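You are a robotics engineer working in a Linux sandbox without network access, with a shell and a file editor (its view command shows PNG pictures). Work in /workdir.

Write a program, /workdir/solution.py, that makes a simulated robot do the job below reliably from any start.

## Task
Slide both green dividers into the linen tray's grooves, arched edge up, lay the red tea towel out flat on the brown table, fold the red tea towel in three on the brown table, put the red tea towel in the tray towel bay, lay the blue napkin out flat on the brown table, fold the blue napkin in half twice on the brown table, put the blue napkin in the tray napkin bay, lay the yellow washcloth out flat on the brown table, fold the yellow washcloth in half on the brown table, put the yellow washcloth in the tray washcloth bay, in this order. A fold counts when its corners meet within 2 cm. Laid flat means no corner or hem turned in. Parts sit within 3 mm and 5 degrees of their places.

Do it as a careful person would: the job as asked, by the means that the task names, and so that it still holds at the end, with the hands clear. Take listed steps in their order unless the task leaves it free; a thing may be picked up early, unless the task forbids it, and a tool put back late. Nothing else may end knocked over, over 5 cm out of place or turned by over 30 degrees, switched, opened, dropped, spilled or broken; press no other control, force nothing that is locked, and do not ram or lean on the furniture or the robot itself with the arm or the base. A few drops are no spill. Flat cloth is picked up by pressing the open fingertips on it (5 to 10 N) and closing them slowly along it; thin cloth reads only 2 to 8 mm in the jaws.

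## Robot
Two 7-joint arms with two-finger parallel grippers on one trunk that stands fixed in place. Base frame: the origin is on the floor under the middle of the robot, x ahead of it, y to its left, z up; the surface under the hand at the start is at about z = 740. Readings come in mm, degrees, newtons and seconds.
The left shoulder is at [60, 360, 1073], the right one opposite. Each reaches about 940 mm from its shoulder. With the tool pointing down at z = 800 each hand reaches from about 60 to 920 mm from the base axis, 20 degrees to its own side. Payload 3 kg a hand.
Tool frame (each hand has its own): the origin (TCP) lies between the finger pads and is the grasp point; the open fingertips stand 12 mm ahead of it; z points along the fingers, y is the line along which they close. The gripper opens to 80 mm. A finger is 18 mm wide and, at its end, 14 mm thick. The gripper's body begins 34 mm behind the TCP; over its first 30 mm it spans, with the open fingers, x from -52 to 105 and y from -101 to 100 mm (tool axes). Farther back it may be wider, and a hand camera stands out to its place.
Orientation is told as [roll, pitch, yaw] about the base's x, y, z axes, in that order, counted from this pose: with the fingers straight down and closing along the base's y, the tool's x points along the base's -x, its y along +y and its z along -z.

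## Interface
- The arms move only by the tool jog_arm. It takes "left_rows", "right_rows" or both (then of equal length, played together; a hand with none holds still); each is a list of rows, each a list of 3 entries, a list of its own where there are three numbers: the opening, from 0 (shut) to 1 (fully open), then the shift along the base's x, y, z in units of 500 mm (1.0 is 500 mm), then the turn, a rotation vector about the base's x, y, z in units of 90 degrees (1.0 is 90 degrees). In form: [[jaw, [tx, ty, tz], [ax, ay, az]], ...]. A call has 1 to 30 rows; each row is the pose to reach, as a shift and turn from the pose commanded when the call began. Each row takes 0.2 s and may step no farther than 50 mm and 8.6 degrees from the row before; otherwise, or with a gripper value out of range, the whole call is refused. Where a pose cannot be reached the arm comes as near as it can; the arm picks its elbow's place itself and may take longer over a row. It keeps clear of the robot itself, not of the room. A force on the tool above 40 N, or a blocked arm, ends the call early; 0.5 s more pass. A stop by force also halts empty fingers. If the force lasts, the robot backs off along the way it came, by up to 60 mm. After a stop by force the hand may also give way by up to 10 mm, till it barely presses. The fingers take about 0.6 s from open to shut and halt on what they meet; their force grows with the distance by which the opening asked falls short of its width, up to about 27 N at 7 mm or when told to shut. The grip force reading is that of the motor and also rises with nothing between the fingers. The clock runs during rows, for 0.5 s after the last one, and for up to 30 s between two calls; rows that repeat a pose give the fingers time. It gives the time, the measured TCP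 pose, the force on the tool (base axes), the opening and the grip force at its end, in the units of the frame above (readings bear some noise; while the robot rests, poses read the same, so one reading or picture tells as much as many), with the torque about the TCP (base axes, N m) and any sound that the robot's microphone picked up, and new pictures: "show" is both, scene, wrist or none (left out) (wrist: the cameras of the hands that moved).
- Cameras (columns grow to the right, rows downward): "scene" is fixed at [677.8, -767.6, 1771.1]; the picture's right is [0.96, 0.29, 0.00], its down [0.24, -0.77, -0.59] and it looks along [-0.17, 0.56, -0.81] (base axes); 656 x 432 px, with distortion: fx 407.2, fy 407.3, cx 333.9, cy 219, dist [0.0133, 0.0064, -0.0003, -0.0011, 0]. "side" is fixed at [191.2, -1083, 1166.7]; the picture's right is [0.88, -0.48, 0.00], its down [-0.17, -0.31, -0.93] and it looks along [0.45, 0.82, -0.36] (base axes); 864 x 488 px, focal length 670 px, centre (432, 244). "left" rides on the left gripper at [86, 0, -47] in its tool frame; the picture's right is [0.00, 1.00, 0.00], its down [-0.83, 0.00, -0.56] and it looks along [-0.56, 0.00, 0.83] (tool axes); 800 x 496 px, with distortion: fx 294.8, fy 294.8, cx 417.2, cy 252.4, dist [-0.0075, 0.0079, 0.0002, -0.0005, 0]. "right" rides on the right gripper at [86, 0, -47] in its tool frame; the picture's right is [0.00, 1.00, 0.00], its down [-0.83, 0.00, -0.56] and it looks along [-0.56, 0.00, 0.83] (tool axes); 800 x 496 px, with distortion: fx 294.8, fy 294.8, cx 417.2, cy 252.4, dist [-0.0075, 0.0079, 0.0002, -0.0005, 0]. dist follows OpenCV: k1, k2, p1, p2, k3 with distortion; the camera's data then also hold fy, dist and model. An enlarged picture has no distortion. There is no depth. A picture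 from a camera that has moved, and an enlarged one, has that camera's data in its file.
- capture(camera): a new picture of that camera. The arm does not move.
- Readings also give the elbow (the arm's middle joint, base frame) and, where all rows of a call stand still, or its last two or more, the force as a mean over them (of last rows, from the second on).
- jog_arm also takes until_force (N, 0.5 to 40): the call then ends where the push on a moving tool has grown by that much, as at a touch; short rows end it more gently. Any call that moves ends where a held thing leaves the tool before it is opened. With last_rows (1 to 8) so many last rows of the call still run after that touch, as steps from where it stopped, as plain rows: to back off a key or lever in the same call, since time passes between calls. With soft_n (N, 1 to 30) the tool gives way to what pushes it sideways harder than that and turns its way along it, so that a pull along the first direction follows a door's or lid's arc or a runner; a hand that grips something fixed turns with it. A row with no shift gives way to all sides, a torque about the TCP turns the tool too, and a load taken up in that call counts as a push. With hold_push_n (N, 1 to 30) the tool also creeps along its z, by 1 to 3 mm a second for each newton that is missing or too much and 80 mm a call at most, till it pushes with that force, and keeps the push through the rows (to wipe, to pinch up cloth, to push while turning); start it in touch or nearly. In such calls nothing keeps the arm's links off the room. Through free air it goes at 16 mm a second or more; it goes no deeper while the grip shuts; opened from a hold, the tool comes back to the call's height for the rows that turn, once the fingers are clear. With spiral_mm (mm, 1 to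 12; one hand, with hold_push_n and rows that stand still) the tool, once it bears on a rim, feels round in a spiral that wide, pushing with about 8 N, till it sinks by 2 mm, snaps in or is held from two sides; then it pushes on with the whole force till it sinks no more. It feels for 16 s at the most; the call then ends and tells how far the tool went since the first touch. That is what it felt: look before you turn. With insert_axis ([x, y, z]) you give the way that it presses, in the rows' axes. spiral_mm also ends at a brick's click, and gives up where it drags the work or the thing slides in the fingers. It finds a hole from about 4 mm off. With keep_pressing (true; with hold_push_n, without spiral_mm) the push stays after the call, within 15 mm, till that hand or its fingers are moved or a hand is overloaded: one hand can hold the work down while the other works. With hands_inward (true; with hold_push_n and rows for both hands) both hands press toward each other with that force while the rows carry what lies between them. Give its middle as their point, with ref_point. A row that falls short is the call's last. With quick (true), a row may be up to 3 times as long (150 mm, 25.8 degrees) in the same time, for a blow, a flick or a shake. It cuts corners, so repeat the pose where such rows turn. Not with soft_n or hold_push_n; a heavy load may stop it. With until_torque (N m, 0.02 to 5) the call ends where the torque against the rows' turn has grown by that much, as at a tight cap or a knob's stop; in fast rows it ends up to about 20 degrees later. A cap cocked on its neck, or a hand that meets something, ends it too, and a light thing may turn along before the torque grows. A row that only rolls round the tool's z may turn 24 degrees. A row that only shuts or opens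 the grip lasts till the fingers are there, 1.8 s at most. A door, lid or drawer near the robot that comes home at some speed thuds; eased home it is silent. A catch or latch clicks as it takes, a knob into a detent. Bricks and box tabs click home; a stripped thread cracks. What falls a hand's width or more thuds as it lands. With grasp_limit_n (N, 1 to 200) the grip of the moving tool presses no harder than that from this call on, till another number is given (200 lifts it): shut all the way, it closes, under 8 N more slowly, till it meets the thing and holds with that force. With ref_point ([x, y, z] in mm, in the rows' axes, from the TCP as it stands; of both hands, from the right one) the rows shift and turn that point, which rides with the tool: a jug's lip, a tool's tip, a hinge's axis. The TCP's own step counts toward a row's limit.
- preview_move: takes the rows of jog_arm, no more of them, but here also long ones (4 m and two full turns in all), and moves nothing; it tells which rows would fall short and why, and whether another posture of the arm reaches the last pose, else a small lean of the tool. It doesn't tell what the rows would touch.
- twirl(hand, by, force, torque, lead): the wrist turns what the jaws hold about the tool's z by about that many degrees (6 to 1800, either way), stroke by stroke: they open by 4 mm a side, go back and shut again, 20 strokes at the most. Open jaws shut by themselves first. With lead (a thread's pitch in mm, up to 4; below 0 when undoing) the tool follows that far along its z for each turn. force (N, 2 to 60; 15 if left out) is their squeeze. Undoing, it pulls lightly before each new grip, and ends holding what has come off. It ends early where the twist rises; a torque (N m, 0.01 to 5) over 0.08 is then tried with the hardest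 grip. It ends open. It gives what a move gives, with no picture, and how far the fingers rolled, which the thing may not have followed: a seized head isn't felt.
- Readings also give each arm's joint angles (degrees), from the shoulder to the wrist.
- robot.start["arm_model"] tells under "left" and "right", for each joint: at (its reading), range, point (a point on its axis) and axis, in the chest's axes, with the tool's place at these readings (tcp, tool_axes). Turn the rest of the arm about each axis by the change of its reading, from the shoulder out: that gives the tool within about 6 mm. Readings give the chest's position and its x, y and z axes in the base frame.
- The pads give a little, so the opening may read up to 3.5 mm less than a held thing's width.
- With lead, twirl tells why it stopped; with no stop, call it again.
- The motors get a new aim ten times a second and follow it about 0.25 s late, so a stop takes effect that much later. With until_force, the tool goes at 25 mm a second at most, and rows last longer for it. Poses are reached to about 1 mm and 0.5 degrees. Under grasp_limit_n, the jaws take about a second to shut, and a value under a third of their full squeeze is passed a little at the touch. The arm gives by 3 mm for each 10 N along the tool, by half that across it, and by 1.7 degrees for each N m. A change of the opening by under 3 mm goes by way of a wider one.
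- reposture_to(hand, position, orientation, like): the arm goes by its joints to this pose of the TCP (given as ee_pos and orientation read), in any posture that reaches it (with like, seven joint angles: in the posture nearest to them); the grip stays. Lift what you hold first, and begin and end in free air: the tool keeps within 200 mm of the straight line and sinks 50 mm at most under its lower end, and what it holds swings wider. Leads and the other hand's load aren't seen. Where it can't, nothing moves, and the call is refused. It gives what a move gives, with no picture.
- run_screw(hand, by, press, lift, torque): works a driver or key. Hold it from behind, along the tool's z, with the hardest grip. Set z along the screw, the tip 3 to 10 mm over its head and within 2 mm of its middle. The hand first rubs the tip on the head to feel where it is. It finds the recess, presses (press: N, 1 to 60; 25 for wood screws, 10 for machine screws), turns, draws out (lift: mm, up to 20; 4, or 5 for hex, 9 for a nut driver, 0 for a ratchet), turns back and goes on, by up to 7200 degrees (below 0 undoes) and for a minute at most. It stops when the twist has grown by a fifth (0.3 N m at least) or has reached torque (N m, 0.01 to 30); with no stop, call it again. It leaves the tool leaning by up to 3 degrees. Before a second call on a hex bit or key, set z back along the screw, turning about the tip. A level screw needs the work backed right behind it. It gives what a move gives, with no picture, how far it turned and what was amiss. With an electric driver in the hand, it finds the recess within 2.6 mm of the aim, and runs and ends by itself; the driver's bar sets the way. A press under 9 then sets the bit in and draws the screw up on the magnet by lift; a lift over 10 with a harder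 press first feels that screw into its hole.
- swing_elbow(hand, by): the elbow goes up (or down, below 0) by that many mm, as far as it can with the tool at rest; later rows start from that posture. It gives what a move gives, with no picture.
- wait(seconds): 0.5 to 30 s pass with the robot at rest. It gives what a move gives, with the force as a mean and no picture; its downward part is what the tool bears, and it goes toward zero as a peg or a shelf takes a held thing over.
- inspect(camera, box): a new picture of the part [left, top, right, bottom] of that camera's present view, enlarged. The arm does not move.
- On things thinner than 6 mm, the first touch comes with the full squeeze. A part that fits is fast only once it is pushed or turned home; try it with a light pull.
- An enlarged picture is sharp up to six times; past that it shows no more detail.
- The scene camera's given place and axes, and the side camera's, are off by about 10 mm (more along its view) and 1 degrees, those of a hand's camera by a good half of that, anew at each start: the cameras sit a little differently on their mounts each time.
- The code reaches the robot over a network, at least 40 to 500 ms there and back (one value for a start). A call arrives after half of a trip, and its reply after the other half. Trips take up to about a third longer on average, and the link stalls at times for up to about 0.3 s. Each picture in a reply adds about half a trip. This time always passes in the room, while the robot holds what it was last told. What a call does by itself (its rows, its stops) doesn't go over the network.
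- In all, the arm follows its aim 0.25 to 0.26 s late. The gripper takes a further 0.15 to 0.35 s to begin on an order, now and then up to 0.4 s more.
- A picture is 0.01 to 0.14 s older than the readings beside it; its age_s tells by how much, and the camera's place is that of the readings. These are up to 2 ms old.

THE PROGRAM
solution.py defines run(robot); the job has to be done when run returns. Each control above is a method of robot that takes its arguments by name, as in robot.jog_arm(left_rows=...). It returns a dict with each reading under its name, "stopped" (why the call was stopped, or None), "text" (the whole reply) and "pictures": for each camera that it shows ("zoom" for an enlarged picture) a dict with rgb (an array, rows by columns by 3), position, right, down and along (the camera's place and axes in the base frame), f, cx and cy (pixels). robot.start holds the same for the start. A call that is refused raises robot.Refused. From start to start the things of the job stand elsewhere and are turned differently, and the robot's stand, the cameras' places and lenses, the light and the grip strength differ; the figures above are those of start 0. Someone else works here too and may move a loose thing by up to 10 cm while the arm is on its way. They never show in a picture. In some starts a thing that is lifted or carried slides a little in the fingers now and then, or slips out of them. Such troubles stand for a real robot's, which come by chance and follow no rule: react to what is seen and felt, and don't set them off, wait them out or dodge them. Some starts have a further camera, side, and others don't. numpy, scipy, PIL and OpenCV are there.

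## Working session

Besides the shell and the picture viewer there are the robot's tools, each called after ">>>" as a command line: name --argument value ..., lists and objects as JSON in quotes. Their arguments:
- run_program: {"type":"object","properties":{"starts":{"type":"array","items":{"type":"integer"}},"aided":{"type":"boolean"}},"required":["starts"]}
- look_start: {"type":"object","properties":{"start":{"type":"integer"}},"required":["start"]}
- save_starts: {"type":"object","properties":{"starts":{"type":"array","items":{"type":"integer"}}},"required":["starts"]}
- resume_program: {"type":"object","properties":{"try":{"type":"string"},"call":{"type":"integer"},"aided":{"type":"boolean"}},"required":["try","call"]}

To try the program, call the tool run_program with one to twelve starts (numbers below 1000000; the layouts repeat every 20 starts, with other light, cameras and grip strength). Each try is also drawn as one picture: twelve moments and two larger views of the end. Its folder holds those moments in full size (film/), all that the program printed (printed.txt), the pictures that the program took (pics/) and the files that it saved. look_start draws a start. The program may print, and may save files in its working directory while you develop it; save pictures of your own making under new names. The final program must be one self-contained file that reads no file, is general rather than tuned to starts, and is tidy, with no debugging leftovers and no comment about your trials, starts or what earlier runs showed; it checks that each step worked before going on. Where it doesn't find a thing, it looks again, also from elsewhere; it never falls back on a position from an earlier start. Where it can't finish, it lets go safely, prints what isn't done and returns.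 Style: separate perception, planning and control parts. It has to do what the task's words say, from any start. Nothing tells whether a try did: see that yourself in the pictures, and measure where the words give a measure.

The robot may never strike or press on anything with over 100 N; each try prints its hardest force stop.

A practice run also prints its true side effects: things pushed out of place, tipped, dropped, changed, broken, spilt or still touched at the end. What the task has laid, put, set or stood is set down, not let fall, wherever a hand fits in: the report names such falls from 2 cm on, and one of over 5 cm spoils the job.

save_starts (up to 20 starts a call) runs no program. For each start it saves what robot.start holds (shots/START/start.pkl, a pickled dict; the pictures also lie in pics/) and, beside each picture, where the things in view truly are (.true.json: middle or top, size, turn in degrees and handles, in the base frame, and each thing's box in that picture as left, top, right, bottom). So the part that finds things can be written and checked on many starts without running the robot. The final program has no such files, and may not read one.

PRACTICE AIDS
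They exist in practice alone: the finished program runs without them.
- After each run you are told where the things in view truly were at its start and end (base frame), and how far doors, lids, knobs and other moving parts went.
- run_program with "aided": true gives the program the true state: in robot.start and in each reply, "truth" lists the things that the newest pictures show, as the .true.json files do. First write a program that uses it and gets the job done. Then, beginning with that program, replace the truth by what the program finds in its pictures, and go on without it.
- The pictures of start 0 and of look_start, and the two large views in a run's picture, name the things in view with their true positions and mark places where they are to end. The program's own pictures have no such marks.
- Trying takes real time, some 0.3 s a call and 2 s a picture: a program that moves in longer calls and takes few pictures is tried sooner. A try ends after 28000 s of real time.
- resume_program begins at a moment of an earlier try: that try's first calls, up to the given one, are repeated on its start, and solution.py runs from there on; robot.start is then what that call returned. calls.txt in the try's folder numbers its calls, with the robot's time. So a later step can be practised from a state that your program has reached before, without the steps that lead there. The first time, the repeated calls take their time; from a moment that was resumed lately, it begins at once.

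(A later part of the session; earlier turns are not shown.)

View /workdir/v/a.png

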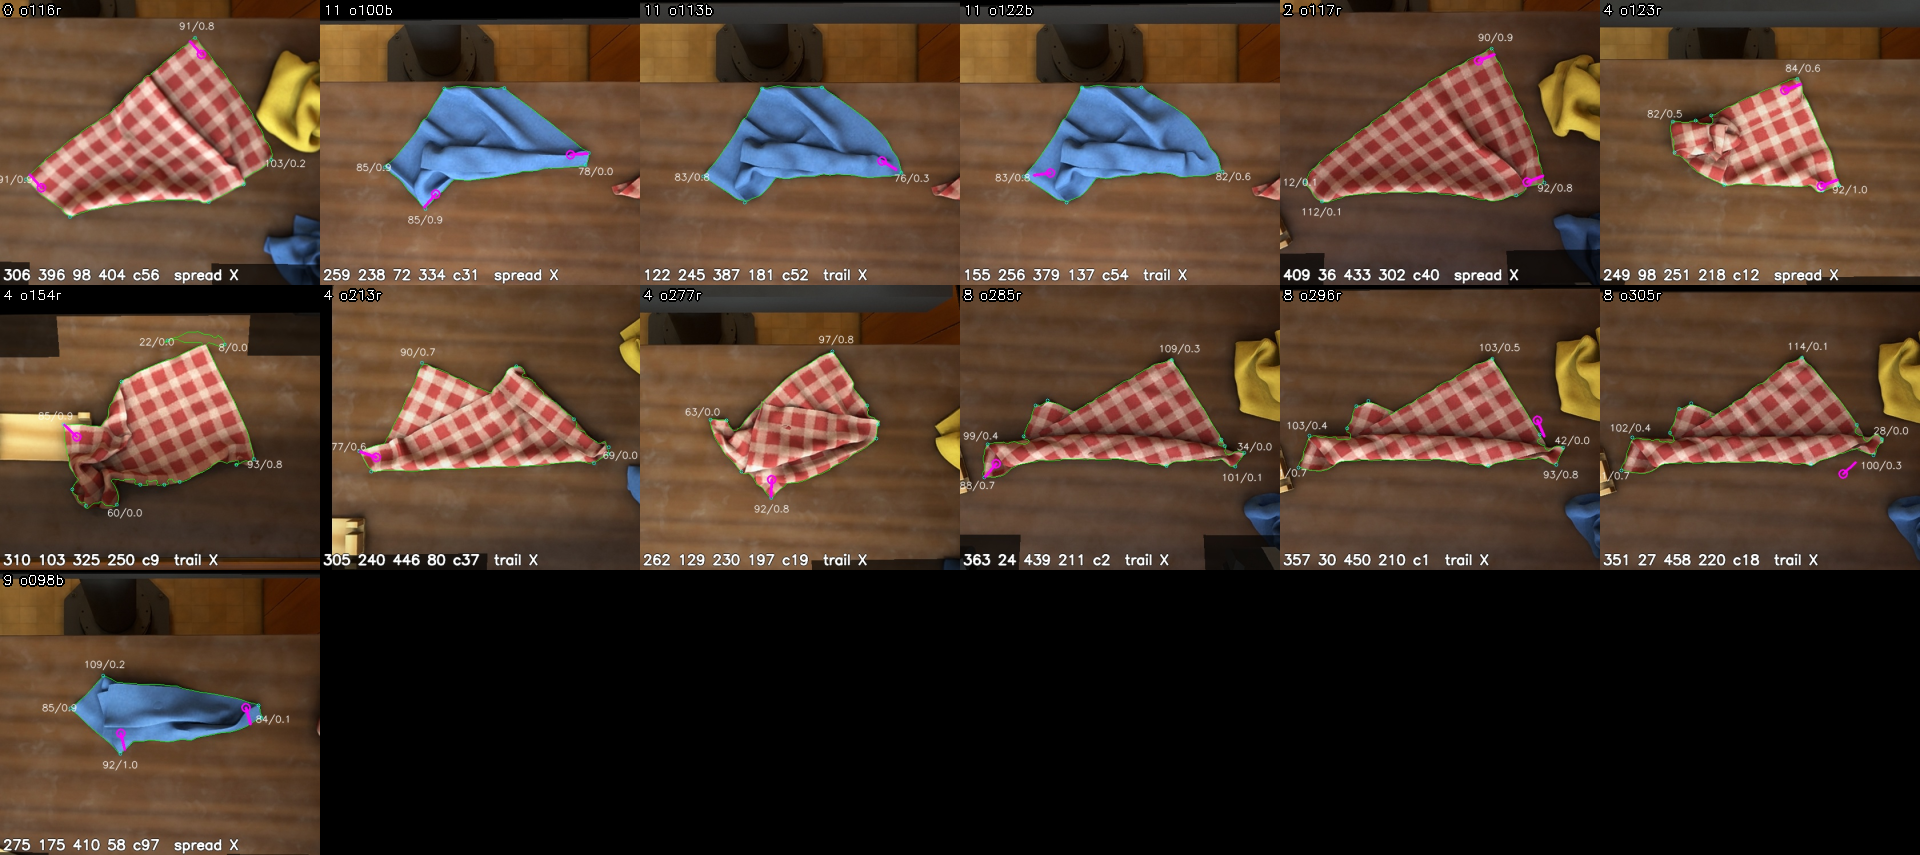

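```bash
cd /workdir; ls; ls src dev; wc -l src/*.py; cat src/a_base.py
```

```text
__pycache__
dev
log.txt
pics
runs
shots
solution.py
src
start0
v
dev:
band.py
build.sh
cal2.py
cal_test.py
cl.py
col.py
crop.py
dbg2.py
dc.py
debug.py
dry.py
dv.py
e.sh
e1.py
e2.py
e3.py
e4.py
e5.py
e6.py
ed.py
ev.py
ev.sh
folds.py
keys.py
lib0.py
lib1.py
mont.py
mounts.pkl
per1.py
pick.py
sheet.py
src_013
src_015
src_017
src_019
summ.py
t.py
w.py
x1.py
x2.py
x3.py
x4.py
x5.py
x6.py
x7.py
x8.py
x9.py

src:
a_base.py
b_camera.py
c_rigid.py
d_cloth.py
e_plan.py
f_cloth_plan.py
g_arms.py
h_scene.py
i_dividers.py
j_cloth.py
k_linen.py
z_job.py
  119 src/a_base.py
  141 src/b_camera.py
  214 src/c_rigid.py
  159 src/d_cloth.py
  185 src/e_plan.py
  312 src/f_cloth_plan.py
  155 src/g_arms.py
   73 src/h_scene.py
  188 src/i_dividers.py
  268 src/j_cloth.py
  149 src/k_linen.py
   20 src/z_job.py
 1983 total
"""Fits the linen tray's two dividers, then spreads, folds and stows three cloths.

Lengths are in mm, angles in degrees, places in the robot's base frame. The parts:
geometry, perception (pictures to poses and outlines), planning (poses and outlines to
grasps and paths), control (the arms) and the job that ties them together.
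"""
import itertools
import math
from collections import namedtuple

import cv2
import numpy as np
from scipy import ndimage
from scipy.optimize import least_squares
from scipy.spatial.transform import Rotation

# The robot.
HANDS = ("left", "right")
SHOULDER = {"left": (60.0, 360.0, 1073.0), "right": (60.0, -360.0, 1073.0)}
UPPER_ARM, FOREARM = 326.6, 392.8
ARM_LENGTH, ARM_FOLDED = 719.0, 235.0  # shoulder to wrist, at the most and at the least
WRIST_BACK, WRIST_ASIDE = 207.0, 88.0  # the wrist, from the TCP
FINGERTIP = 12.3                       # ahead of the TCP
FULL_OPENING = 80.0
CAMERA_AT = np.array([86.0, 0.0, -47.0])
CAMERA_ALONG = np.array([-0.559, 0.0, 0.829])
NOMINAL_TABLE = 740.0

# The tray and its dividers.
TRAY_LENGTH, TRAY_WIDTH = 580.0, 313.0
TRAY_RIM, TRAY_FLOOR = 45.0, 8.0       # above the table
GROOVE_AT, RIB_OUTSIDE = 98.0, 12.4    # from the tray's middle, from the groove's middle
BAY_PITCH = 191.5
DIVIDER_THICK, DIVIDER_LENGTH, DIVIDER_HEIGHT = 10.0, 292.0, 52.0
ARCH_RUN, ARCH_RISE = 36.0, 15.0
REST_LENGTH, REST_WIDTH = 180.0, 80.0

# How the fingers shut on cloth: how far in from its border or a line the inner one starts, their
# opening, the inner one's share of the travel, the push on the table, how much lower the outer one
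# stands, and how far the right hand first pushes the top layer's hem back.
Nip = namedtuple("Nip", "bite opening drift press step peel", defaults=(0, 0))
HEM_NIP, SPINE_NIP, STACK_NIP = Nip(30, 40, 0, 7), Nip(46, 54, 0, 9, 2.5), Nip(46, 50, 0.5, 9)
LINE_NIP, PLIES_NIP = Nip(20, 40, 0.5, 7), Nip(22, 44, 0.5, 7, peel=10)

# The cloths, in the order of their bays. For a fold the cloth is pinched along the line at a share
# of its extent from the side that lies farthest along a way, and laid down along that way; it is
# then so many layers thick and so long along x and y. It is stowed by the side that lies farthest
# along its handle, and drawn into its bay along its lead.
Fold = namedtuple("Fold", "way share nip layers extent")
Cloth = namedtuple("Cloth", "name colour length width thick folds handle nip lead")
TOWEL = Cloth("red tea towel", "red", 420.0, 252.0, 1.3,
              (Fold((1, 0), 0.672, LINE_NIP, 3, (140, 252)),), (1, 0), SPINE_NIP, (-1, 0))
NAPKIN = Cloth("blue napkin", "blue", 290.0, 290.0, 0.9,
               (Fold((0, 1), 0.5, LINE_NIP, 2, (290, 145)), Fold((1, 0), 0.5, PLIES_NIP, 4, (145, 145))),
               (1, 0), SPINE_NIP, (0, -1))
WASHCLOTH = Cloth("yellow washcloth", "yellow", 260.0, 260.0, 3.1,
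                  (Fold((1, 0), 0.5, LINE_NIP, 2, (134, 262)),), (0, 1), STACK_NIP, (0, 1))
CLOTHS = (TOWEL, NAPKIN, WASHCLOTH)


class Unfinished(Exception):
    """A step could not be brought to its end."""


# ======================================================================================
# Geometry
# ======================================================================================

UP = np.array([0.0, 0.0, 1.0])
Pose = namedtuple("Pose", "at axes")


def vec(*values):
    return np.array(values, float)


def size(v):
    return float(np.linalg.norm(v))


def unit(v):
    return np.asarray(v, float) / max(size(v), 1e-9)


def lifted(xy, z):
    """The point or points with these x and y at height z."""
    xy = np.asarray(xy, float)[..., :2]
    return np.concatenate([xy, np.full(xy.shape[:-1] + (1,), float(z))], axis=-1)


def heading(v):
    return math.degrees(math.atan2(v[1], v[0]))


def toward(angle):
    return vec(math.cos(math.radians(angle)), math.sin(math.radians(angle)))


def left_of(v):
    return vec(-v[1], v[0])


def cross2(a, b):
    return a[..., 0] * b[..., 1] - a[..., 1] * b[..., 0]


def turn(axis, angle):
    return Rotation.from_rotvec(unit(axis) * math.radians(angle)).as_matrix()


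def angle_of(rotation):
    return math.degrees(Rotation.from_matrix(rotation).magnitude())


def tool(yaw=0.0, pitch=0.0, roll=0.0):
    """The tool's axes for an orientation as the robot tells it."""
    return (Rotation.from_euler("xyz", [roll, pitch, yaw], degrees=True).as_matrix()
            @ np.diag([-1.0, 1.0, -1.0]))
```

```bash
cd /workdir; cat src/j_cloth.py src/k_linen.py
```

```text
# ======================================================================================
# Control: handling cloth
# ======================================================================================

ASIDE = {"left": Pose(vec(330, 470, 1120), tool(-90)), "right": Pose(vec(400, -380, 1050), tool(60))}


class ClothHands:
    """The elementary moves on cloth: look, pinch, let go, trail, spread, turn over and lay in."""

    TAUT, STROKE = 8.0, 45.0

    def __init__(self, arms, scene):
        self.arms, self.scene, self.z = arms, scene, scene.table_z
        self.places, self.misses = {}, 0

    # Looking.

    def outline_in(self, view, cloth, around):
        plan = Plan(view, around, 430, self.z + cloth.thick + 1)
        x, y = np.moveaxis(plan.xy, -1, 0)
        area = (x > self.scene.near_x + 3) & (x < self.scene.near_x + 690) & (y < self.scene.wall_y - 4)
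        mask = cloth_mask(plan, cloth.colour, area & (y > self.scene.tray.middle[1] + TRAY_WIDTH / 2 + 12),
                          np.linalg.norm(plan.xy - self.scene.rest_at, axis=2) < 0.7 * REST_LENGTH)
        return None if mask is None else Outline(plan, mask)

    def view_of(self, spot, yaw=0):
        hand = "left" if spot[1] > -60 else "right"
        target = lifted((spot[0], min(spot[1], self.scene.wall_y - 190)), self.z)
        pose = viewpoint(target + 110 * lifted(toward(yaw), 0), 500, yaw, 24)
        if not feasible(hand, pose):
            pose = overhead(hand, target, 500, yaw, 20)
        self.clear_for([hand])
        return self.arms.view_from(hand, pose, 0.95)

    def look(self, cloth):
        """The cloth's whole outline, from above where it was last seen or put, or else elsewhere."""
        near = self.scene.near_x
        spot, others = self.places[cloth], [vec(near + 200, 100), vec(near + 380, 380), vec(near + 250, -200)]
        for attempt in range(7):
            outline = self.outline_in(self.view_of(spot, -90 * (attempt % 3 == 2)), cloth, spot)
            if outline and not outline.cut_off:
                self.places[cloth] = outline.centre
                return outline
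            spot = outline.box().mean(0) if outline else others[attempt % 3]
        raise Unfinished(f"the {cloth.name} was not found")

    def look_in_bay(self, cloth):
        """Measures the tray anew; the outline of the cloth if it lies in or on its bay, else None."""
        scene, index = self.scene, CLOTHS.index(cloth)
        self.clear_for(["right"])
        view = scene.view_tray(lambda tray: tray.bay(index), 300, 0.72)
        plan = Plan(view, scene.tray.bay(index), 200, self.z + TRAY_FLOOR + cloth.folds[-1].layers * cloth.thick + 5)
        mask = bay_mask(plan, cloth.colour, (abs(scene.tray.local(plan.xy)) < (TRAY_LENGTH / 2 + 10, 165)).all(-1))
        return None if mask is None else Outline(plan, mask)

    # Holding.

    def clear_for(self, hands):
        """Sends an idle hand out of the way."""
        for hand in HANDS:
            if hand not in hands and not self.arms.fly(hand, ASIDE[hand]):
                self.arms.go(hand, ASIDE[hand])

    def hover(self, grips):
        """Brings the hands over their pinches, a little apart and the farther one first."""
        middle = np.mean([grip.pose.at for grip in grips.values()], axis=0)
        poses = {hand: leaning(hand, Pose(grip.pose.at + 45 * unit(grip.pose.at - middle) + 130 * UP, grip.pose.axes))
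                 for hand, grip in sorted(grips.items(), key=lambda item: -item[1].pose.at[0])}
        for busy in (grips, ()):
            self.clear_for(busy)
            if all(self.arms.fly(hand, pose) for hand, pose in poses.items()):
                return True
        return False

    def holding(self, cloth, hands):
        return all(0.25 * cloth.thick + 0.7 < self.arms.width(hand) < 17 for hand in hands)

    def peel(self, grips, nip):
        """Pushes a stack's top hem back, so that the right fingertips come to stand on the layer beneath."""
        arms, start = self.arms, closing_pose(grips["right"], nip, nip.opening)
        way = lifted(unit(grips["left"].pinch.at - grips["right"].pinch.at), 0)
        arms.move({"right": [Step(*raised(start, 50), nip.opening), raised(start, 10)]}, step=36, hold=1)
        arms.move({"right": [Step()] * 6 + [Step(arms.aim["right"].at + nip.peel * way)]},
                  step=3, hold=1, hold_push_n=3, insert_axis=[0, 0, -1])
        arms.rise(["right"], 14)

    def pinch(self, cloth, grips, nip=HEM_NIP, layers=1):
        """Presses the fingertips down and shuts them slowly."""
        arms = self.arms
        if nip.peel:
            self.peel(grips, nip)

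        def stage(placed, left_open, height=0.0):
            return {hand: Step(*raised(closing_pose(grip, nip, placed), height + sunk[hand]), left_open)
                    for hand, grip in grips.items()}

        sunk, width = dict.fromkeys(grips, layers * cloth.thick), nip.opening
        if not arms.move(in_step(stage(width, width, 50), stage(width, width, 9)), step=36, hold=1):
            self.let_go(grips)
            return False
        stages = [stage(width, width, 9)] * 4
        sunk = {hand: height + 9 for hand, height in sunk.items()}
        for _ in range(6):
            widths = [*np.arange(width, 7, -max(5, width / 9)), 0]
            for before, after in zip(widths, widths[1:]):
                stages += [stage(max(after, 3), before), stage(max(after, 3), after)]
            if arms.move(in_step(*stages, stage(3, 0)), hold_push_n=nip.press, insert_axis=[0, 0, -1]):
                break
            stages, width = [], min(map(arms.width, grips))
            sunk = {hand: arms.aim[hand].at[2] - closing_pose(grip, nip, width).at[2] for hand, grip in grips.items()}
        held = self.holding(cloth, grips)
        self.misses = 0 if held else self.misses + 1
        if not held:
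            self.let_go(grips)
        return held

    def let_go(self, hands, stroke=(0, 0), opening=34):
        """Opens the fingers and rises; a stroke first brushes flat the hem that stood between them."""
        arms = self.arms
        arms.move({hand: [Step(opening=opening)] for hand in hands})
        beyond = {hand: Pose(arms.aim[hand].at + (*stroke, 0), arms.aim[hand].axes) for hand in hands}
        self.mark("open", hands)
        arms.move({hand: [leaning(hand, pose), leaning(hand, raised(pose, 25))] for hand, pose in beyond.items()}, step=14)
        arms.move({hand: [leaning(hand, raised(pose, 125))] for hand, pose in beyond.items()})

    def carry(self, cloth, grips, stages, **options):
        """Takes pinched cloth through stages; if that fails, what is still held is put back."""
        arms = self.arms

        def held():
            return [arms.width(hand) > 0.7 for hand in grips]

        if all(held()) and arms.move(in_step(*stages), **options) and all(held()):
            return True
        self.places[cloth] = np.mean([arms.aim[hand].at[:2] for hand in grips], axis=0)
        if any(held()):
            start, high = middle_of(grips), self.z + 0.65 * diagonal(cloth)
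            above = {hand: leaning(hand, raised(arms.aim[hand], max(high - arms.aim[hand].at[2], 0))) for hand in grips}
            arms.move(in_step(above, carried(grips, start, high), carried(grips, start, self.z + 30)), step=40)
            self.places[cloth] = start
        self.let_go(grips)
        return False

    # Moves.

    def shift(self, cloth, grips, spot):
        """Lifts a heap of cloth and puts it down at a spot."""
        (hand, grip), = grips.items()
        if not (self.hover(grips) and self.pinch(cloth, grips)):
            return False
        yaw, high = -90 if hand == "left" else 60, self.z + 0.7 * diagonal(cloth)
        path = [tip_pose(grip.pinch.at, high, tool(grip.yaw)), tip_pose(spot, high, tool(yaw)),
                tip_pose(spot, self.z + 25, tool(yaw))]
        if not self.carry(cloth, grips, [{hand: leaning(hand, pose)} for pose in path]):
            return False
        self.places[cloth] = spot
        self.let_go(grips)
        return True

    def trail(self, cloth, grips):
        """Lets the cloth hang from one pinch and draws it out along the table's near side."""
        (hand, grip), = grips.items()
        if not self.pinch(cloth, grips):
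            return None
        length, way = diagonal(cloth), vec(0, 1 if hand == "left" else -1)
        middle = self.places[cloth] = vec(self.scene.near_x + 135, 90)
        end = middle + way * length / 2
        start = end - way * (length + 60)

        def at(xy, height, yaw=-135 * way[1]):
            return {hand: leaning(hand, tip_pose(xy, self.z + height, tool(yaw)))}

        if not (self.carry(cloth, grips, [at(grip.pinch.at, 0.7 * length, grip.yaw), at(start, length + 15)], hold=3)
                and self.carry(cloth, grips, [at(start + 60 * way, length - 35), at(end - 35 * way, 28), at(end, 9)],
                               step=36)):
            return None
        self.let_go(grips)
        return {hand: end}

    def spread_stages(self, cloth, grips):
        """The poses that lift a cloth by two pinches, the middle of its laying place and its length there."""
        scene, (left, right) = self.scene, (grips[hand].pinch.at for hand in HANDS)
        span, bearing = size(left - right) + self.TAUT, 90 + (heading(left - right) + 90) % 360 - 180
        drop = cloth.length if span < 1.15 * cloth.width else cloth.width
        breadth = max(span + 14, cloth.width)
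        place = vec(max(scene.near_x + 55, 345) + drop / 2,
                    min(scene.rest_y + 50 + breadth / 2, scene.wall_y - 240 - breadth / 2))
        eased = np.clip(bearing, 55, 125)
        swung = middle_of(grips) + abs(bearing - eased) / 70 * (vec(520, place[1]) - middle_of(grips))
        return [pair_steps(grips, middle_of(grips), self.z + 18, span, bearing),
                pair_steps(grips, swung, self.z + 90, span, eased),
                pair_steps(grips, swung, self.z + 0.6 * drop, span, (eased + 90) / 2),
                pair_steps(grips, vec(400, place[1]), self.z + drop + 10, span)], place, drop

    def can_spread(self, cloth, grips):
        down = {hand: grip.pose for hand, grip in grips.items()}
        return self.hover(grips) and self.arms.can_move(in_step(down, *self.spread_stages(cloth, grips)[0]))

    def spread(self, cloth, grips, slack):
        """Lifts the cloth by two pinches, pulls them taut and draws it onto the table over its edge."""
        arms, (lift, place, drop) = self.arms, self.spread_stages(cloth, grips)
        hang, span = drop - BITE, lift[-1]["left"].at[1] - lift[-1]["right"].at[1]
        if not (self.pinch(cloth, grips) and self.carry(cloth, grips, lift, step=42)):
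            return None
        if slack:
            arms.move(in_step(pair_steps(grips, vec(400, place[1]), self.z + drop + 10, span + slack)),
                      step=5, until_force=3)
            span = arms.pose("left").at[1] - arms.pose("right").at[1] - 2
        end = place[0] + drop / 2 - BITE
        lay = [pair_steps(grips, vec(x, place[1]), self.z + height, span) for x, height in
               (*drawing_path(self.scene.near_x, hang, hang - 48, end), (end, cloth.thick + 4))]
        if not self.carry(cloth, grips, lay, step=32):
            return None
        self.mark("laid", grips)
        self.places[cloth] = place
        self.let_go(grips, (self.STROKE, 0), 24)
        return {hand: pose.at[:2] for hand, pose in lay[-1].items()}

    def drape(self, cloth, grips, fold, route):
        """Folds a pinched cloth: lets it hang from the hands and lays it down along a route."""
        swing, gathered = swing_to(grips, vec(*fold.way)), middle_of(grips) + fold.nip.bite * vec(*fold.way)
        lift = [carried(grips, gathered, self.z + height, 0, self.TAUT) for height in (22, 0.85 * route[0][1])]
        over = [carried(grips, gathered + share * (route[0][0] - gathered), self.z + route[0][1], share * swing, self.TAUT)
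                for share in (0.25, 0.5, 0.75, 1)]
        lay = [carried(grips, spot, self.z + height, swing, self.TAUT) for spot, height in route]
        if not (self.carry(cloth, grips, lift, step=26) and self.carry(cloth, grips, over, step=26, hold=3)):
            return False
        self.mark("hang", grips)
        if not self.carry(cloth, grips, lay[1:], step=20):
            return False
        self.mark("laid", grips)
        way = unit(route[-1][0] - route[-2][0])
        self.places[cloth] = route[-1][0] - 50 * way
        self.let_go(grips, (fold.nip.opening / 2 + 6) * way, 24)
        return True

    def lay_in(self, cloth, grips, depth):
        """Lets a pinched stack hang, draws its end over the wall of its bay and lays it in."""
        tray, start = self.scene.tray, middle_of(grips)
        inward = unit(sum(grip.pinch.inward for grip in grips.values()))
        axis, wall, top = ((tray.across, -150, TRAY_RIM) if cloth.lead[1]
                           else (tray.along, -92, TRAY_FLOOR + DIVIDER_HEIGHT))
        bay, way = tray.bay(CLOTHS.index(cloth)), axis * np.sign(axis @ cloth.lead)
        hang = depth - cloth.nip.bite
        end, clear = hang - depth / 2 + 3, TRAY_FLOOR + DIVIDER_HEIGHT + hang + 45

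        def lifting(run, height):
            return carried(grips, start + run * inward, self.z + height, 0, self.TAUT)

        def laying(run, height):
            return carried(grips, bay + run * way, self.z + height, swing_to(grips, way), self.TAUT)

        if not self.carry(cloth, grips, [lifting(0, 24), lifting(0.3 * hang, 0.7 * hang),
                                         lifting(0.6 * hang, hang + 10), lifting(0.6 * hang, clear)], step=28):
            return False
        self.mark("hang", grips)
        if not (self.carry(cloth, grips, [laying(wall - 25, clear)], step=30, hold=2)
                and self.carry(cloth, grips, [laying(wall - 25, top + hang - 22), laying(wall + 35, top + hang - 35),
                                              laying(end - 20, TRAY_FLOOR + 40), laying(end, TRAY_FLOOR + 16)], step=16)):
            return False
        self.mark("down", grips)
        self.let_go(grips, min(cloth.nip.bite - 10, -wall - 40 - end) * way, 22)
        return True

    def mark(self, what, hands):
        pass

# ======================================================================================
# Control: one cloth from heap to bay
# ======================================================================================

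class Linen:
    """Spreads, folds and stows the cloths, judging each move by a new look."""

    PATIENCE = 4200

    def __init__(self, arms, scene):
        self.arms, self.scene, self.z = arms, scene, scene.table_z
        self.hands = ClothHands(arms, scene)
        self.waiting = list(CLOTHS)
        for cloth in CLOTHS:
            outline = self.hands.outline_in(scene.first_views["left"], cloth, SURVEY_AT["left"])
            self.hands.places[cloth] = outline.centre if outline else SURVEY_AT["left"][:2]

    def make_room(self, cloth):
        """Moves the cloths that wait their turn to free spots along the wall."""
        scene, places = self.scene, self.hands.places
        for other in self.waiting:
            for _ in range(3):
                free = [spot for spot in (vec(scene.near_x + run, scene.wall_y - 135) for run in (430, 160))
                        if all(size(spot - places[one]) > 200 for one in self.waiting if one is not other)]
                if other is cloth or not free or places[other][1] > scene.wall_y - 185:
                    break
                grip = plan_grip("left", heap_pinch(self.hands.look(other), vec(1, 0)), self.z)
                if grip:
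                    self.hands.shift(other, {"left": grip}, free[0])

    def put_away(self, cloth):
        """Takes a cloth from heap to bay, beginning anew whenever a step has left it out of shape."""
        for attempt in range(12):
            outline = self.flatten(cloth, shake=attempt > 0)
            for fold in cloth.folds:
                outline = outline and self.fold(cloth, outline, fold)
            if outline and self.stow(cloth, outline):
                self.waiting.remove(cloth)
                return
        raise Unfinished(f"the {cloth.name} would not stay folded")

    def flatten(self, cloth, shake):
        """The outline of the cloth lying flat; to shake out old folds it is first drawn by its top layer."""
        laid, tried = None, []
        for count in range(30):
            if self.arms.reading["t"] > self.PATIENCE:
                break
            self.make_room(cloth)
            outline = self.hands.look(cloth)
            moves = opening_moves(outline, cloth, laid, tried, 8 * (self.hands.misses % 3))
            if shake and not count:
                moves.insert(0, heap_move(outline))
            elif is_flat(outline, cloth):
                return outline
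            laid = self.open_out(cloth, outline, moves, laid, tried)
        raise Unfinished(f"the {cloth.name} would not lie flat")

    def open_out(self, cloth, outline, moves, laid, tried):
        """Makes the best move that the arms can manage; tells how it left the cloth."""
        hands = self.hands
        for move in moves:
            if any(pinch.at[1] > self.scene.wall_y - 125 or (pinch.at - 50 * pinch.inward)[0] < self.scene.near_x
                   for pinch in move.pinches):
                continue
            if move.kind == "trail":
                grips = plan_single(move.pinches[0], self.z)
                if not (grips and hands.hover(grips)):
                    continue
                spots = hands.trail(cloth, grips)
            else:
                slack = 70 if move.kind == "slant" else 0 if coverage(outline, cloth) > 0.85 and min(move.beliefs) > 0.3 else 35
                grips = next((grips for grips in plan_pairs(move.pinches, self.z)
                              if hands.can_spread(cloth, grips)), None)
                if not grips:
                    continue
                spots = hands.spread(cloth, grips, slack)
            tried.append((move.kind, np.mean([pinch.at for pinch in move.pinches], axis=0), outline.area))
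            if not spots:
                return laid if hands.misses else None
            beliefs = [next(belief for pinch, belief in zip(move.pinches, move.beliefs) if pinch is grip.pinch)
                       for grip in grips.values()]
            return Laid(move.kind, np.array([spots[hand] for hand in grips]), beliefs)
        raise Unfinished(f"the {cloth.name} lies out of reach")

    def fold(self, cloth, outline, fold):
        """Makes a fold; the new outline, or None if the cloth has to be spread again."""
        sides = Frame(outline).sides
        for _ in range(3):
            self.make_fold(cloth, outline, fold)
            outline = self.hands.look(cloth)
            if is_folded(outline, fold):
                return outline
            if abs(Frame(outline).sides - sides).max() > 12 or Frame(outline).cut.max() > 12:
                break
        return None

    def make_fold(self, cloth, outline, fold):
        frame = Frame(outline, fold.way)
        route = fold_route(self.scene, fold, frame)
        options = [grips for grips in plan_pairs(line_pinches(frame, fold), self.z)
                   if not fold.way[1] or grips["left"].pinch.at[0] > grips["right"].pinch.at[0]]
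        grips = next(filter(self.hands.hover, options), None)
        return (grips and self.hands.pinch(cloth, grips, fold.nip, fold.layers // 2)
                and self.hands.drape(cloth, grips, fold, route))

    def stow(self, cloth, outline):
        """Puts a folded cloth in its bay; False if it is back on the table and has to be spread again."""
        self.hands.look_in_bay(cloth)
        for _ in range(3):
            self.make_stow(cloth, outline)
            stowed = self.hands.look_in_bay(cloth)
            if stowed and is_folded(stowed, cloth.folds[-1]) and (
                    abs(self.scene.tray.local(stowed.points) - ((CLOTHS.index(cloth) - 1) * BAY_PITCH, 0)) < (97, 152)).all():
                return True
            if stowed:
                self.take_out(cloth, stowed)
                return False
            outline = self.hands.look(cloth)
            if not is_folded(outline, cloth.folds[-1]):
                break
        return False

    def take_out(self, cloth, outline):
        """Lifts a cloth from its bay, where the hand's body fits between the dividers, onto the table."""
        for _ in range(4):
            tray = self.scene.tray
            outward = tray.along * (1 if cloth is CLOTHS[-1] else -1)
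            offset = outline.plan.xy - tray.bay(CLOTHS.index(cloth))
            allowed = (abs(offset @ outward + 26) < 9) & (abs(offset @ tray.across) < 95)
            grip = (outline.mask & allowed).any() and plan_grip(
                "right", heap_pinch(outline, tray.across, allowed), self.z + TRAY_FLOOR, outward)
            if grip:
                self.hands.shift(cloth, {"right": grip}, vec(self.scene.near_x + 190, 100))
            outline = self.hands.look_in_bay(cloth)
            if not outline:
                return
        raise Unfinished(f"the {cloth.name} lies in the tray out of shape")

    def make_stow(self, cloth, outline):
        frame, deeper = Frame(outline, cloth.handle), cloth.nip.bite - BITE
        if frame.sides[2] > 200:
            options = plan_pairs(end_pinches(outline, *frame.tips[1:3], deeper), self.z)
        else:
            grip = plan_grip("right", middle_pinch(outline, *frame.tips[1:3], deeper), self.z, vec(-1, -1))
            options = [{"right": grip}] if grip else []
        grips = next(filter(self.hands.hover, options), None)
        return (grips and self.hands.pinch(cloth, grips, cloth.nip, cloth.folds[-1].layers)
                and self.hands.lay_in(cloth, grips, frame.sides[1::2].mean()))
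```

```bash
cd /workdir; cat src/f_cloth_plan.py
```

```text
# ======================================================================================
# Planning: where to pinch a cloth
# ======================================================================================

# A pinch: where the inner pad stands on the cloth, and the way from the hem into the cloth.
Pinch = namedtuple("Pinch", "at inward")
# A way to open a cloth; for each pinch, the belief that it takes one of the cloth's corners.
Move = namedtuple("Move", "score kind pinches beliefs")
# What the last move left: where the pinched spots were let go, with those beliefs.
Laid = namedtuple("Laid", "kind spots beliefs")
BITE = HEM_NIP.bite


def diagonal(cloth):
    return math.hypot(cloth.length, cloth.width)


def coverage(outline, cloth):
    return outline.area / (cloth.length * cloth.width)


def footing(outline, pinch):
    """The share of the inner fingertip that would stand on the cloth."""
    grid = np.array(list(itertools.product((1, 6, 11), (-7, -3, 0, 3, 7))))
    return outline.covers(pinch.at + grid @ np.array([pinch.inward, left_of(pinch.inward)])).mean()


def tip_pinch(outline, tip, deeper=0):
    """A pinch that closes along the middle line of a tip."""
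    for bite in BITE + deeper + np.arange(2, 50, 4):
        pinch = Pinch(tip.at + bite * tip.inward, tip.inward)
        if footing(outline, pinch) > 0.9:
            break
    return pinch


def hem_pinch(outline, tip, sense, along, start=11, deeper=0):
    """A pinch across a hem that leaves a tip counter-clockwise (1) or clockwise (-1)."""
    for run, slant in sorted(itertools.product(range(start, start + 50, 4), (0, 25, 50)),
                             key=lambda option: option[0] + option[1] / 2):
        inward = toward(heading(along) + sense * (90 - slant))
        border = outline.points[(tip.index + sense * run) % len(outline.points)]
        pinch = Pinch(border + (BITE + deeper) * inward, inward)
        if footing(outline, pinch) > 0.85:
            break
    return pinch


def end_pinches(outline, a, b, deeper=0):
    """Pinches at both ends of the hem that runs counter-clockwise from one tip to another."""
    along = unit(b.at - a.at)
    return hem_pinch(outline, a, 1, along, deeper=deeper), hem_pinch(outline, b, -1, -along, deeper=deeper)


def middle_pinch(outline, a, b, deeper):
    """A pinch across the border, halfway between two neighbouring corners."""
    arc, inward = outline.arc(a.index, b.index), left_of(unit(b.at - a.at))
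    middle = arc[abs((arc - (a.at + b.at) / 2) @ left_of(inward)) < 12]
    return Pinch(middle.mean(0) + (BITE + deeper) * inward, inward)


def line_pinches(frame, fold):
    """Pinches across both ends of a fold's line."""
    before, a, b, after = frame.corners
    first, last = a + fold.share * (before - a), b + fold.share * (after - b)
    along = unit(last - first)
    return [Pinch(spot + fold.nip.bite * left_of(along), left_of(along))
            for spot in (first + 13.5 * along, last - 13.5 * along)]


def heap_pinch(outline, inward, allowed=True):
    """A pinch near the middle of a heap, with both fingers on it if there is room."""
    depth = ndimage.distance_transform_edt(outline.mask) * allowed
    spots = outline.plan.xy[depth >= min(25, depth.max())]
    return Pinch(spots[np.argmin(np.linalg.norm(spots - outline.centre, axis=1))] + 15 * inward, inward)


def side_toward(outline, way):
    """The outline's four corners, with those of the side that lies farthest along a way in the middle."""
    corners = outline.corners()
    k = max(range(4), key=lambda k: (corners[k - 1].at + corners[k].at) @ way)
    return [corners[(k + n) % 4] for n in (-2, -1, 0, 1)]


def hunches(outline, laid):
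    """For each tip, the belief that it is a corner which comes from how the cloth was laid down."""
    beliefs = np.zeros(len(outline.tips))
    if laid and outline.tips:
        places = np.array([tip.at for tip in outline.tips])
        gaps = np.linalg.norm(places[:, None] - laid.spots, axis=2)
        # What hung lowest is a corner, and lies farthest from where the hands let go.
        hung = gaps[:, 0] if laid.kind == "trail" else -places[:, 0]
        beliefs[np.argmax(hung)] = 0.55
        for spot, belief, gap in zip(laid.spots, laid.beliefs, gaps.T):
            outermost = np.where(gap < 75, (places - spot) @ unit(spot - outline.centre), -99)
            if gap.min() < 75:
                beliefs[np.argmax(outermost)] = 0.8 * belief
    return beliefs


def hem_moves(outline, cloth, laid, deeper):
    """Spreads by two tips that one of the cloth's own hems seems to join."""
    nearly_flat = coverage(outline, cloth) > 0.8
    for (a, hunch_a), (b, hunch_b) in itertools.permutations(zip(outline.tips, hunches(outline, laid)), 2):
        arc, span, way = outline.arc(a.index, b.index), size(b.at - a.at), unit(b.at - a.at)
        if not 170 < span < 1.06 * cloth.length or len(arc) > 1.5 * span:
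            continue
        beliefs = (max(a.trueness * bell(1 - a.arms[1] @ way, 0.1), hunch_a),
                   max(b.trueness * bell(1 + b.arms[0] @ way, 0.1), hunch_b))
        straight = bell(np.quantile(abs(cross2(way, arc - a.at)), 0.75), 0.05 * span)
        sharp = min(1.0, (180 - max(a.angle, b.angle)) / 70)
        whole = max(bell(span / side - 0.99, 0.07) for side in (cloth.length, cloth.width))
        score = straight * sharp * (0.25 + 0.75 * max(beliefs)) * (0.3 + 0.3 * min(beliefs) + 0.4 * whole)
        if span > 1.15 * cloth.width:
            score *= 0 if nearly_flat else 0.6
        if laid and len(laid.spots) == 2 and all(min(size(tip.at - spot) for spot in laid.spots) < 75 for tip in (a, b)):
            score *= 0.7 if nearly_flat else 0
        handy = 1 - abs(way[0]) * (0.2 + np.clip(a.at[1] - 150, 0, 200) / 800)
        yield Move(score * handy, "hem", end_pinches(outline, a, b, deeper), beliefs)


def straight_run(outline, tip, sense):
    """How far the border keeps its direction from a tip on."""
    points = outline.points[(tip.index + sense * np.arange(160)) % len(outline.points)]
    return int(np.argmax(np.r_[abs(cross2(tip.arms[sense > 0], points - tip.at)) > 10, True]))


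def slant_moves(outline, cloth, laid, deeper):
    """A spread by both ends of a drawn-out cloth; a square's off its diagonal, to part its corners."""
    if not laid or laid.kind != "trail" or len(outline.tips) < 2:
        return
    ends = max(itertools.combinations(zip(outline.tips, hunches(outline, laid)), 2),
               key=lambda pair: size(pair[0][0].at - pair[1][0].at))
    (a, hunch_a), (b, hunch_b) = sorted(ends, key=lambda end: -end[0].angle if end[0].angle < 105 else 0)[::-1]
    if size(a.at - b.at) < 0.68 * diagonal(cloth):
        return
    second, belief = tip_pinch(outline, b, deeper), max(b.trueness, hunch_b)
    if cloth.length == cloth.width:
        sense = max((-1, 1), key=lambda s: straight_run(outline, b, s) * abs(cross2(unit(a.at - b.at), b.arms[s > 0])))
        start = int(np.clip(straight_run(outline, b, sense) - 20, 55, 110))
        second, belief = hem_pinch(outline, b, sense, b.arms[sense > 0], start, deeper), 0
    yield Move(0.33, "slant", (tip_pinch(outline, a, deeper), second), (max(a.trueness, hunch_a), belief))


def trail_moves(outline, cloth, laid, deeper):
    """Draws by one tip, best a corner that stands far out."""
    for tip, hunch in zip(outline.tips, hunches(outline, laid)):
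        belief = max(tip.trueness, hunch)
        score = 0.08 + 0.07 * belief + 0.04 * size(tip.at - outline.centre) / 200
        yield Move(score / (3 if coverage(outline, cloth) > 0.8 else 1), "trail",
                   (tip_pinch(outline, tip, deeper),), (belief,))
    yield heap_move(outline)


def heap_move(outline):
    return Move(0.02, "trail", (heap_pinch(outline, vec(1, 0)),), (0,))


def opening_moves(outline, cloth, laid, tried, deeper):
    """All ways to open a cloth further, the best first; what was tried on a like shape counts less."""
    def worth(move):
        middle = np.mean([pinch.at for pinch in move.pinches], axis=0)
        return move.score * 0.5 ** sum(
            kind == move.kind and size(spot - middle) < 35 and abs(area / outline.area - 1) < 0.12
            for kind, spot, area in tried)

    return sorted((move for moves in (hem_moves, slant_moves, trail_moves)
                   for move in moves(outline, cloth, laid, deeper) if move.score > 0.01), key=worth, reverse=True)


# ======================================================================================
# Planning: the hands' poses and paths for cloth
# ======================================================================================

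# A hand's way to make a pinch: its yaw, its axes while it carries and its pose while it shuts.
Grip = namedtuple("Grip", "pinch yaw axes pose")


def tip_pose(xy, z, axes):
    """The tool pose that has the fingertips at this place."""
    return Pose(lifted(xy, z) - FINGERTIP * axes[:, 2], axes)


def tipped(way, angle):
    """The turn that leans a gripper's body toward a level direction."""
    return turn(lifted(left_of(way), 0), angle)


def leaning(hand, pose, most=50):
    """The pose with the fingers slanted from or toward the shoulder as far as reach demands."""
    axis = np.cross(lifted(pose.at - SHOULDER[hand], 0), UP) * np.sign(stretch(hand, pose) - ARM_LENGTH / 2)
    for angle in range(0, most + 1, 2):
        leant = Pose(pose.at, turn(axis, angle) @ pose.axes)
        if not cramped(hand, leant) and reach_margin(hand, leant) > 15:
            break
    return leant


def plan_grip(hand, pinch, z, outward=None, splay=0):
    """How a hand can make a pinch at height z, its camera and its splay outward if given; or None."""
    options = []
    for yaw, lean in itertools.product(heading(pinch.inward) + vec(90, -90), (0, 4, -4, 8, -8, 16, -16)):
        side = 0 if outward is None else toward(yaw) @ outward
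        axes = tipped(toward(yaw) * np.sign(side), splay) @ tool(yaw) if splay else tool(yaw)
        leant = turn(lifted(pinch.inward, 0), lean) @ axes
        pose = tip_pose(pinch.at, z + 7 * size(leant[:2, 2]), leant)
        if feasible(hand, pose) and reach_margin(hand, pose) > 14 and size(leant[:2, 2]) < 0.3 and (
                not splay or pose.axes[:2, 2] @ outward < -0.13):
            options.append((abs(lean) / 8 + abs(twist(hand, pose)) / 200 + 4 * side, Grip(pinch, yaw, axes, pose)))
    return min(options, key=lambda option: option[0])[1] if options else None


def plan_single(pinch, z):
    """The grip of the hand that reaches a pinch better, by that hand's name; or None."""
    grips = {hand: plan_grip(hand, pinch, z) for hand in HANDS}
    hand = max(filter(grips.get, HANDS), key=lambda hand: reach_margin(hand, grips[hand].pose), default=None)
    return hand and {hand: grips[hand]}


def body_extent(yaw, way):
    """How far an upright gripper's body reaches from its fingers in this direction."""
    ahead = toward(yaw) @ way
    return max(52 * ahead, -105 * ahead) + 101 * abs(cross2(toward(yaw), way))


def plan_pairs(pinches, z):
    """The ways to share two pinches between the hands, those that need the least swing first."""
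    options = []
    for left, right in (pinches, pinches[::-1]):
        way, span = unit(left.at - right.at), size(left.at - right.at)
        splay = 12 * (span < 150)
        grips = {"left": plan_grip("left", left, z, way, splay), "right": plan_grip("right", right, z, -way, splay)}
        if way[1] > -0.25 and all(grips.values()) and span + 2 * splay > 20 + (
                body_extent(grips["left"].yaw, -way) + body_extent(grips["right"].yaw, way)):
            options.append((-way[1], grips))
    return [grips for _, grips in sorted(options, key=lambda option: option[0])]


def middle_of(grips):
    return np.mean([grip.pinch.at for grip in grips.values()], axis=0)


def carried(grips, middle, z, swing=0.0, wider=0.0):
    """The hands' poses with the middle of their pinches at a place, swung about it and pulled wider.

    Hands that stand close together gain room near the robot by slanting alike, not each its own way.
    """
    rotation = turn(UP, swing)
    arms = {hand: rotation[:2, :2] @ (grip.pinch.at - middle_of(grips)) for hand, grip in grips.items()}
    close = 0 < max(map(size, arms.values())) < 80
    for slant in range(0, 34 if close else 1, 3):
        poses = {hand: tip_pose(middle + arm + unit(arm) * wider / 2, z, tipped(vec(1, 0), slant) @ rotation @ grips[hand].axes)
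                 for hand, arm in arms.items()}
        if not any(cramped(hand, pose) for hand, pose in poses.items()):
            break
    return {hand: leaning(hand, pose) for hand, pose in poses.items()}


def pair_steps(grips, middle, z, span, bearing=90.0):
    """Both hands' poses with their line, right to left, at this bearing."""
    swing = bearing - heading(grips["left"].pinch.at - grips["right"].pinch.at)
    return {hand: leaning(hand, tip_pose(middle + sign * span / 2 * toward(bearing), z, tool(grips[hand].yaw + swing)))
            for hand, sign in zip(HANDS, (1, -1))}


def in_step(*stages):
    """Paths for the hands from a list of poses that they are to pass together."""
    return {hand: [stage[hand] for stage in stages] for hand in stages[0]}


def drawing_path(edge, hang, level, end):
    """Places along x, with heights, that draw hanging cloth over the table's edge and on to an end.

    The fingertips first sink to a level beside the table, so that the hem trails and can't turn under.
    """
    beside = max(edge - 50, 212)
    return [(beside, hang + 30), (beside, level), (edge + 35, level),
            (min(edge + 10 + level, end - 20), 28), (end - 20, 28)]


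def fold_route(scene, fold, frame):
    """Places and heights for the middle of the fingertips that lay a cloth down folded."""
    held, extent = fold.nip.opening / 2, frame.sides[1::2].mean()
    long, short = fold.share * extent - held, (1 - fold.share) * extent - held
    if fold.way[1]:
        run, landing = 1.3 * long + 40, vec(scene.near_x + 255, scene.wall_y - 385)
        return [(landing - (0, back), height) for back, height in
                ((run, long + 20), (run, long + 6), (run - 35, long - 18), (30, 28), (0, 9))]
    hem = max(scene.near_x + 45, 330)
    if long < short + 30:
        path = [*drawing_path(scene.near_x, long, long - 42, hem + long), (hem + long, 11)]
        return [(vec(x, 0), height) for x, height in path]
    arm = (long - held) / 2
    over = [(hem + held + arm * (1 + ahead), arm * height) for ahead, height in
            ((0.62, 0.6), (0.3, 0.88), (0, 1.02), (-0.3, 0.94), (-0.6, 0.72), (-0.85, 0.35), (-1, 0.09))]
    path = [*drawing_path(scene.near_x, long, short + 15, hem + long - 8), (hem + long - 8, 16), *over]
    return [(vec(x, scene.rest_y + 50 + frame.sides[2] / 2), height) for x, height in path]


def swing_to(grips, way):
    """The least turn that makes the pinched side of a hanging cloth lead along a way."""
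    swing = (heading(-way) - heading(sum(grip.pinch.inward for grip in grips.values())) + 180) % 360 - 180
    return swing if abs(swing) < 135 else swing - math.copysign(180, swing)


def closing_pose(grip, nip, opening):
    """The tool's pose when the fingers have shut to this opening."""
    inward = lifted(grip.pinch.inward, 0)
    slant = tipped(-grip.pinch.inward, math.degrees(math.asin(nip.step / (max(opening, 18) + 14))))
    pad = grip.pose.at + FINGERTIP * grip.pose.axes[:, 2] - inward * nip.drift * (nip.opening - opening)
    return tip_pose(pad - inward * opening / 2, pad[2] - (slant @ inward)[2] * opening / 2, slant @ grip.pose.axes)
```

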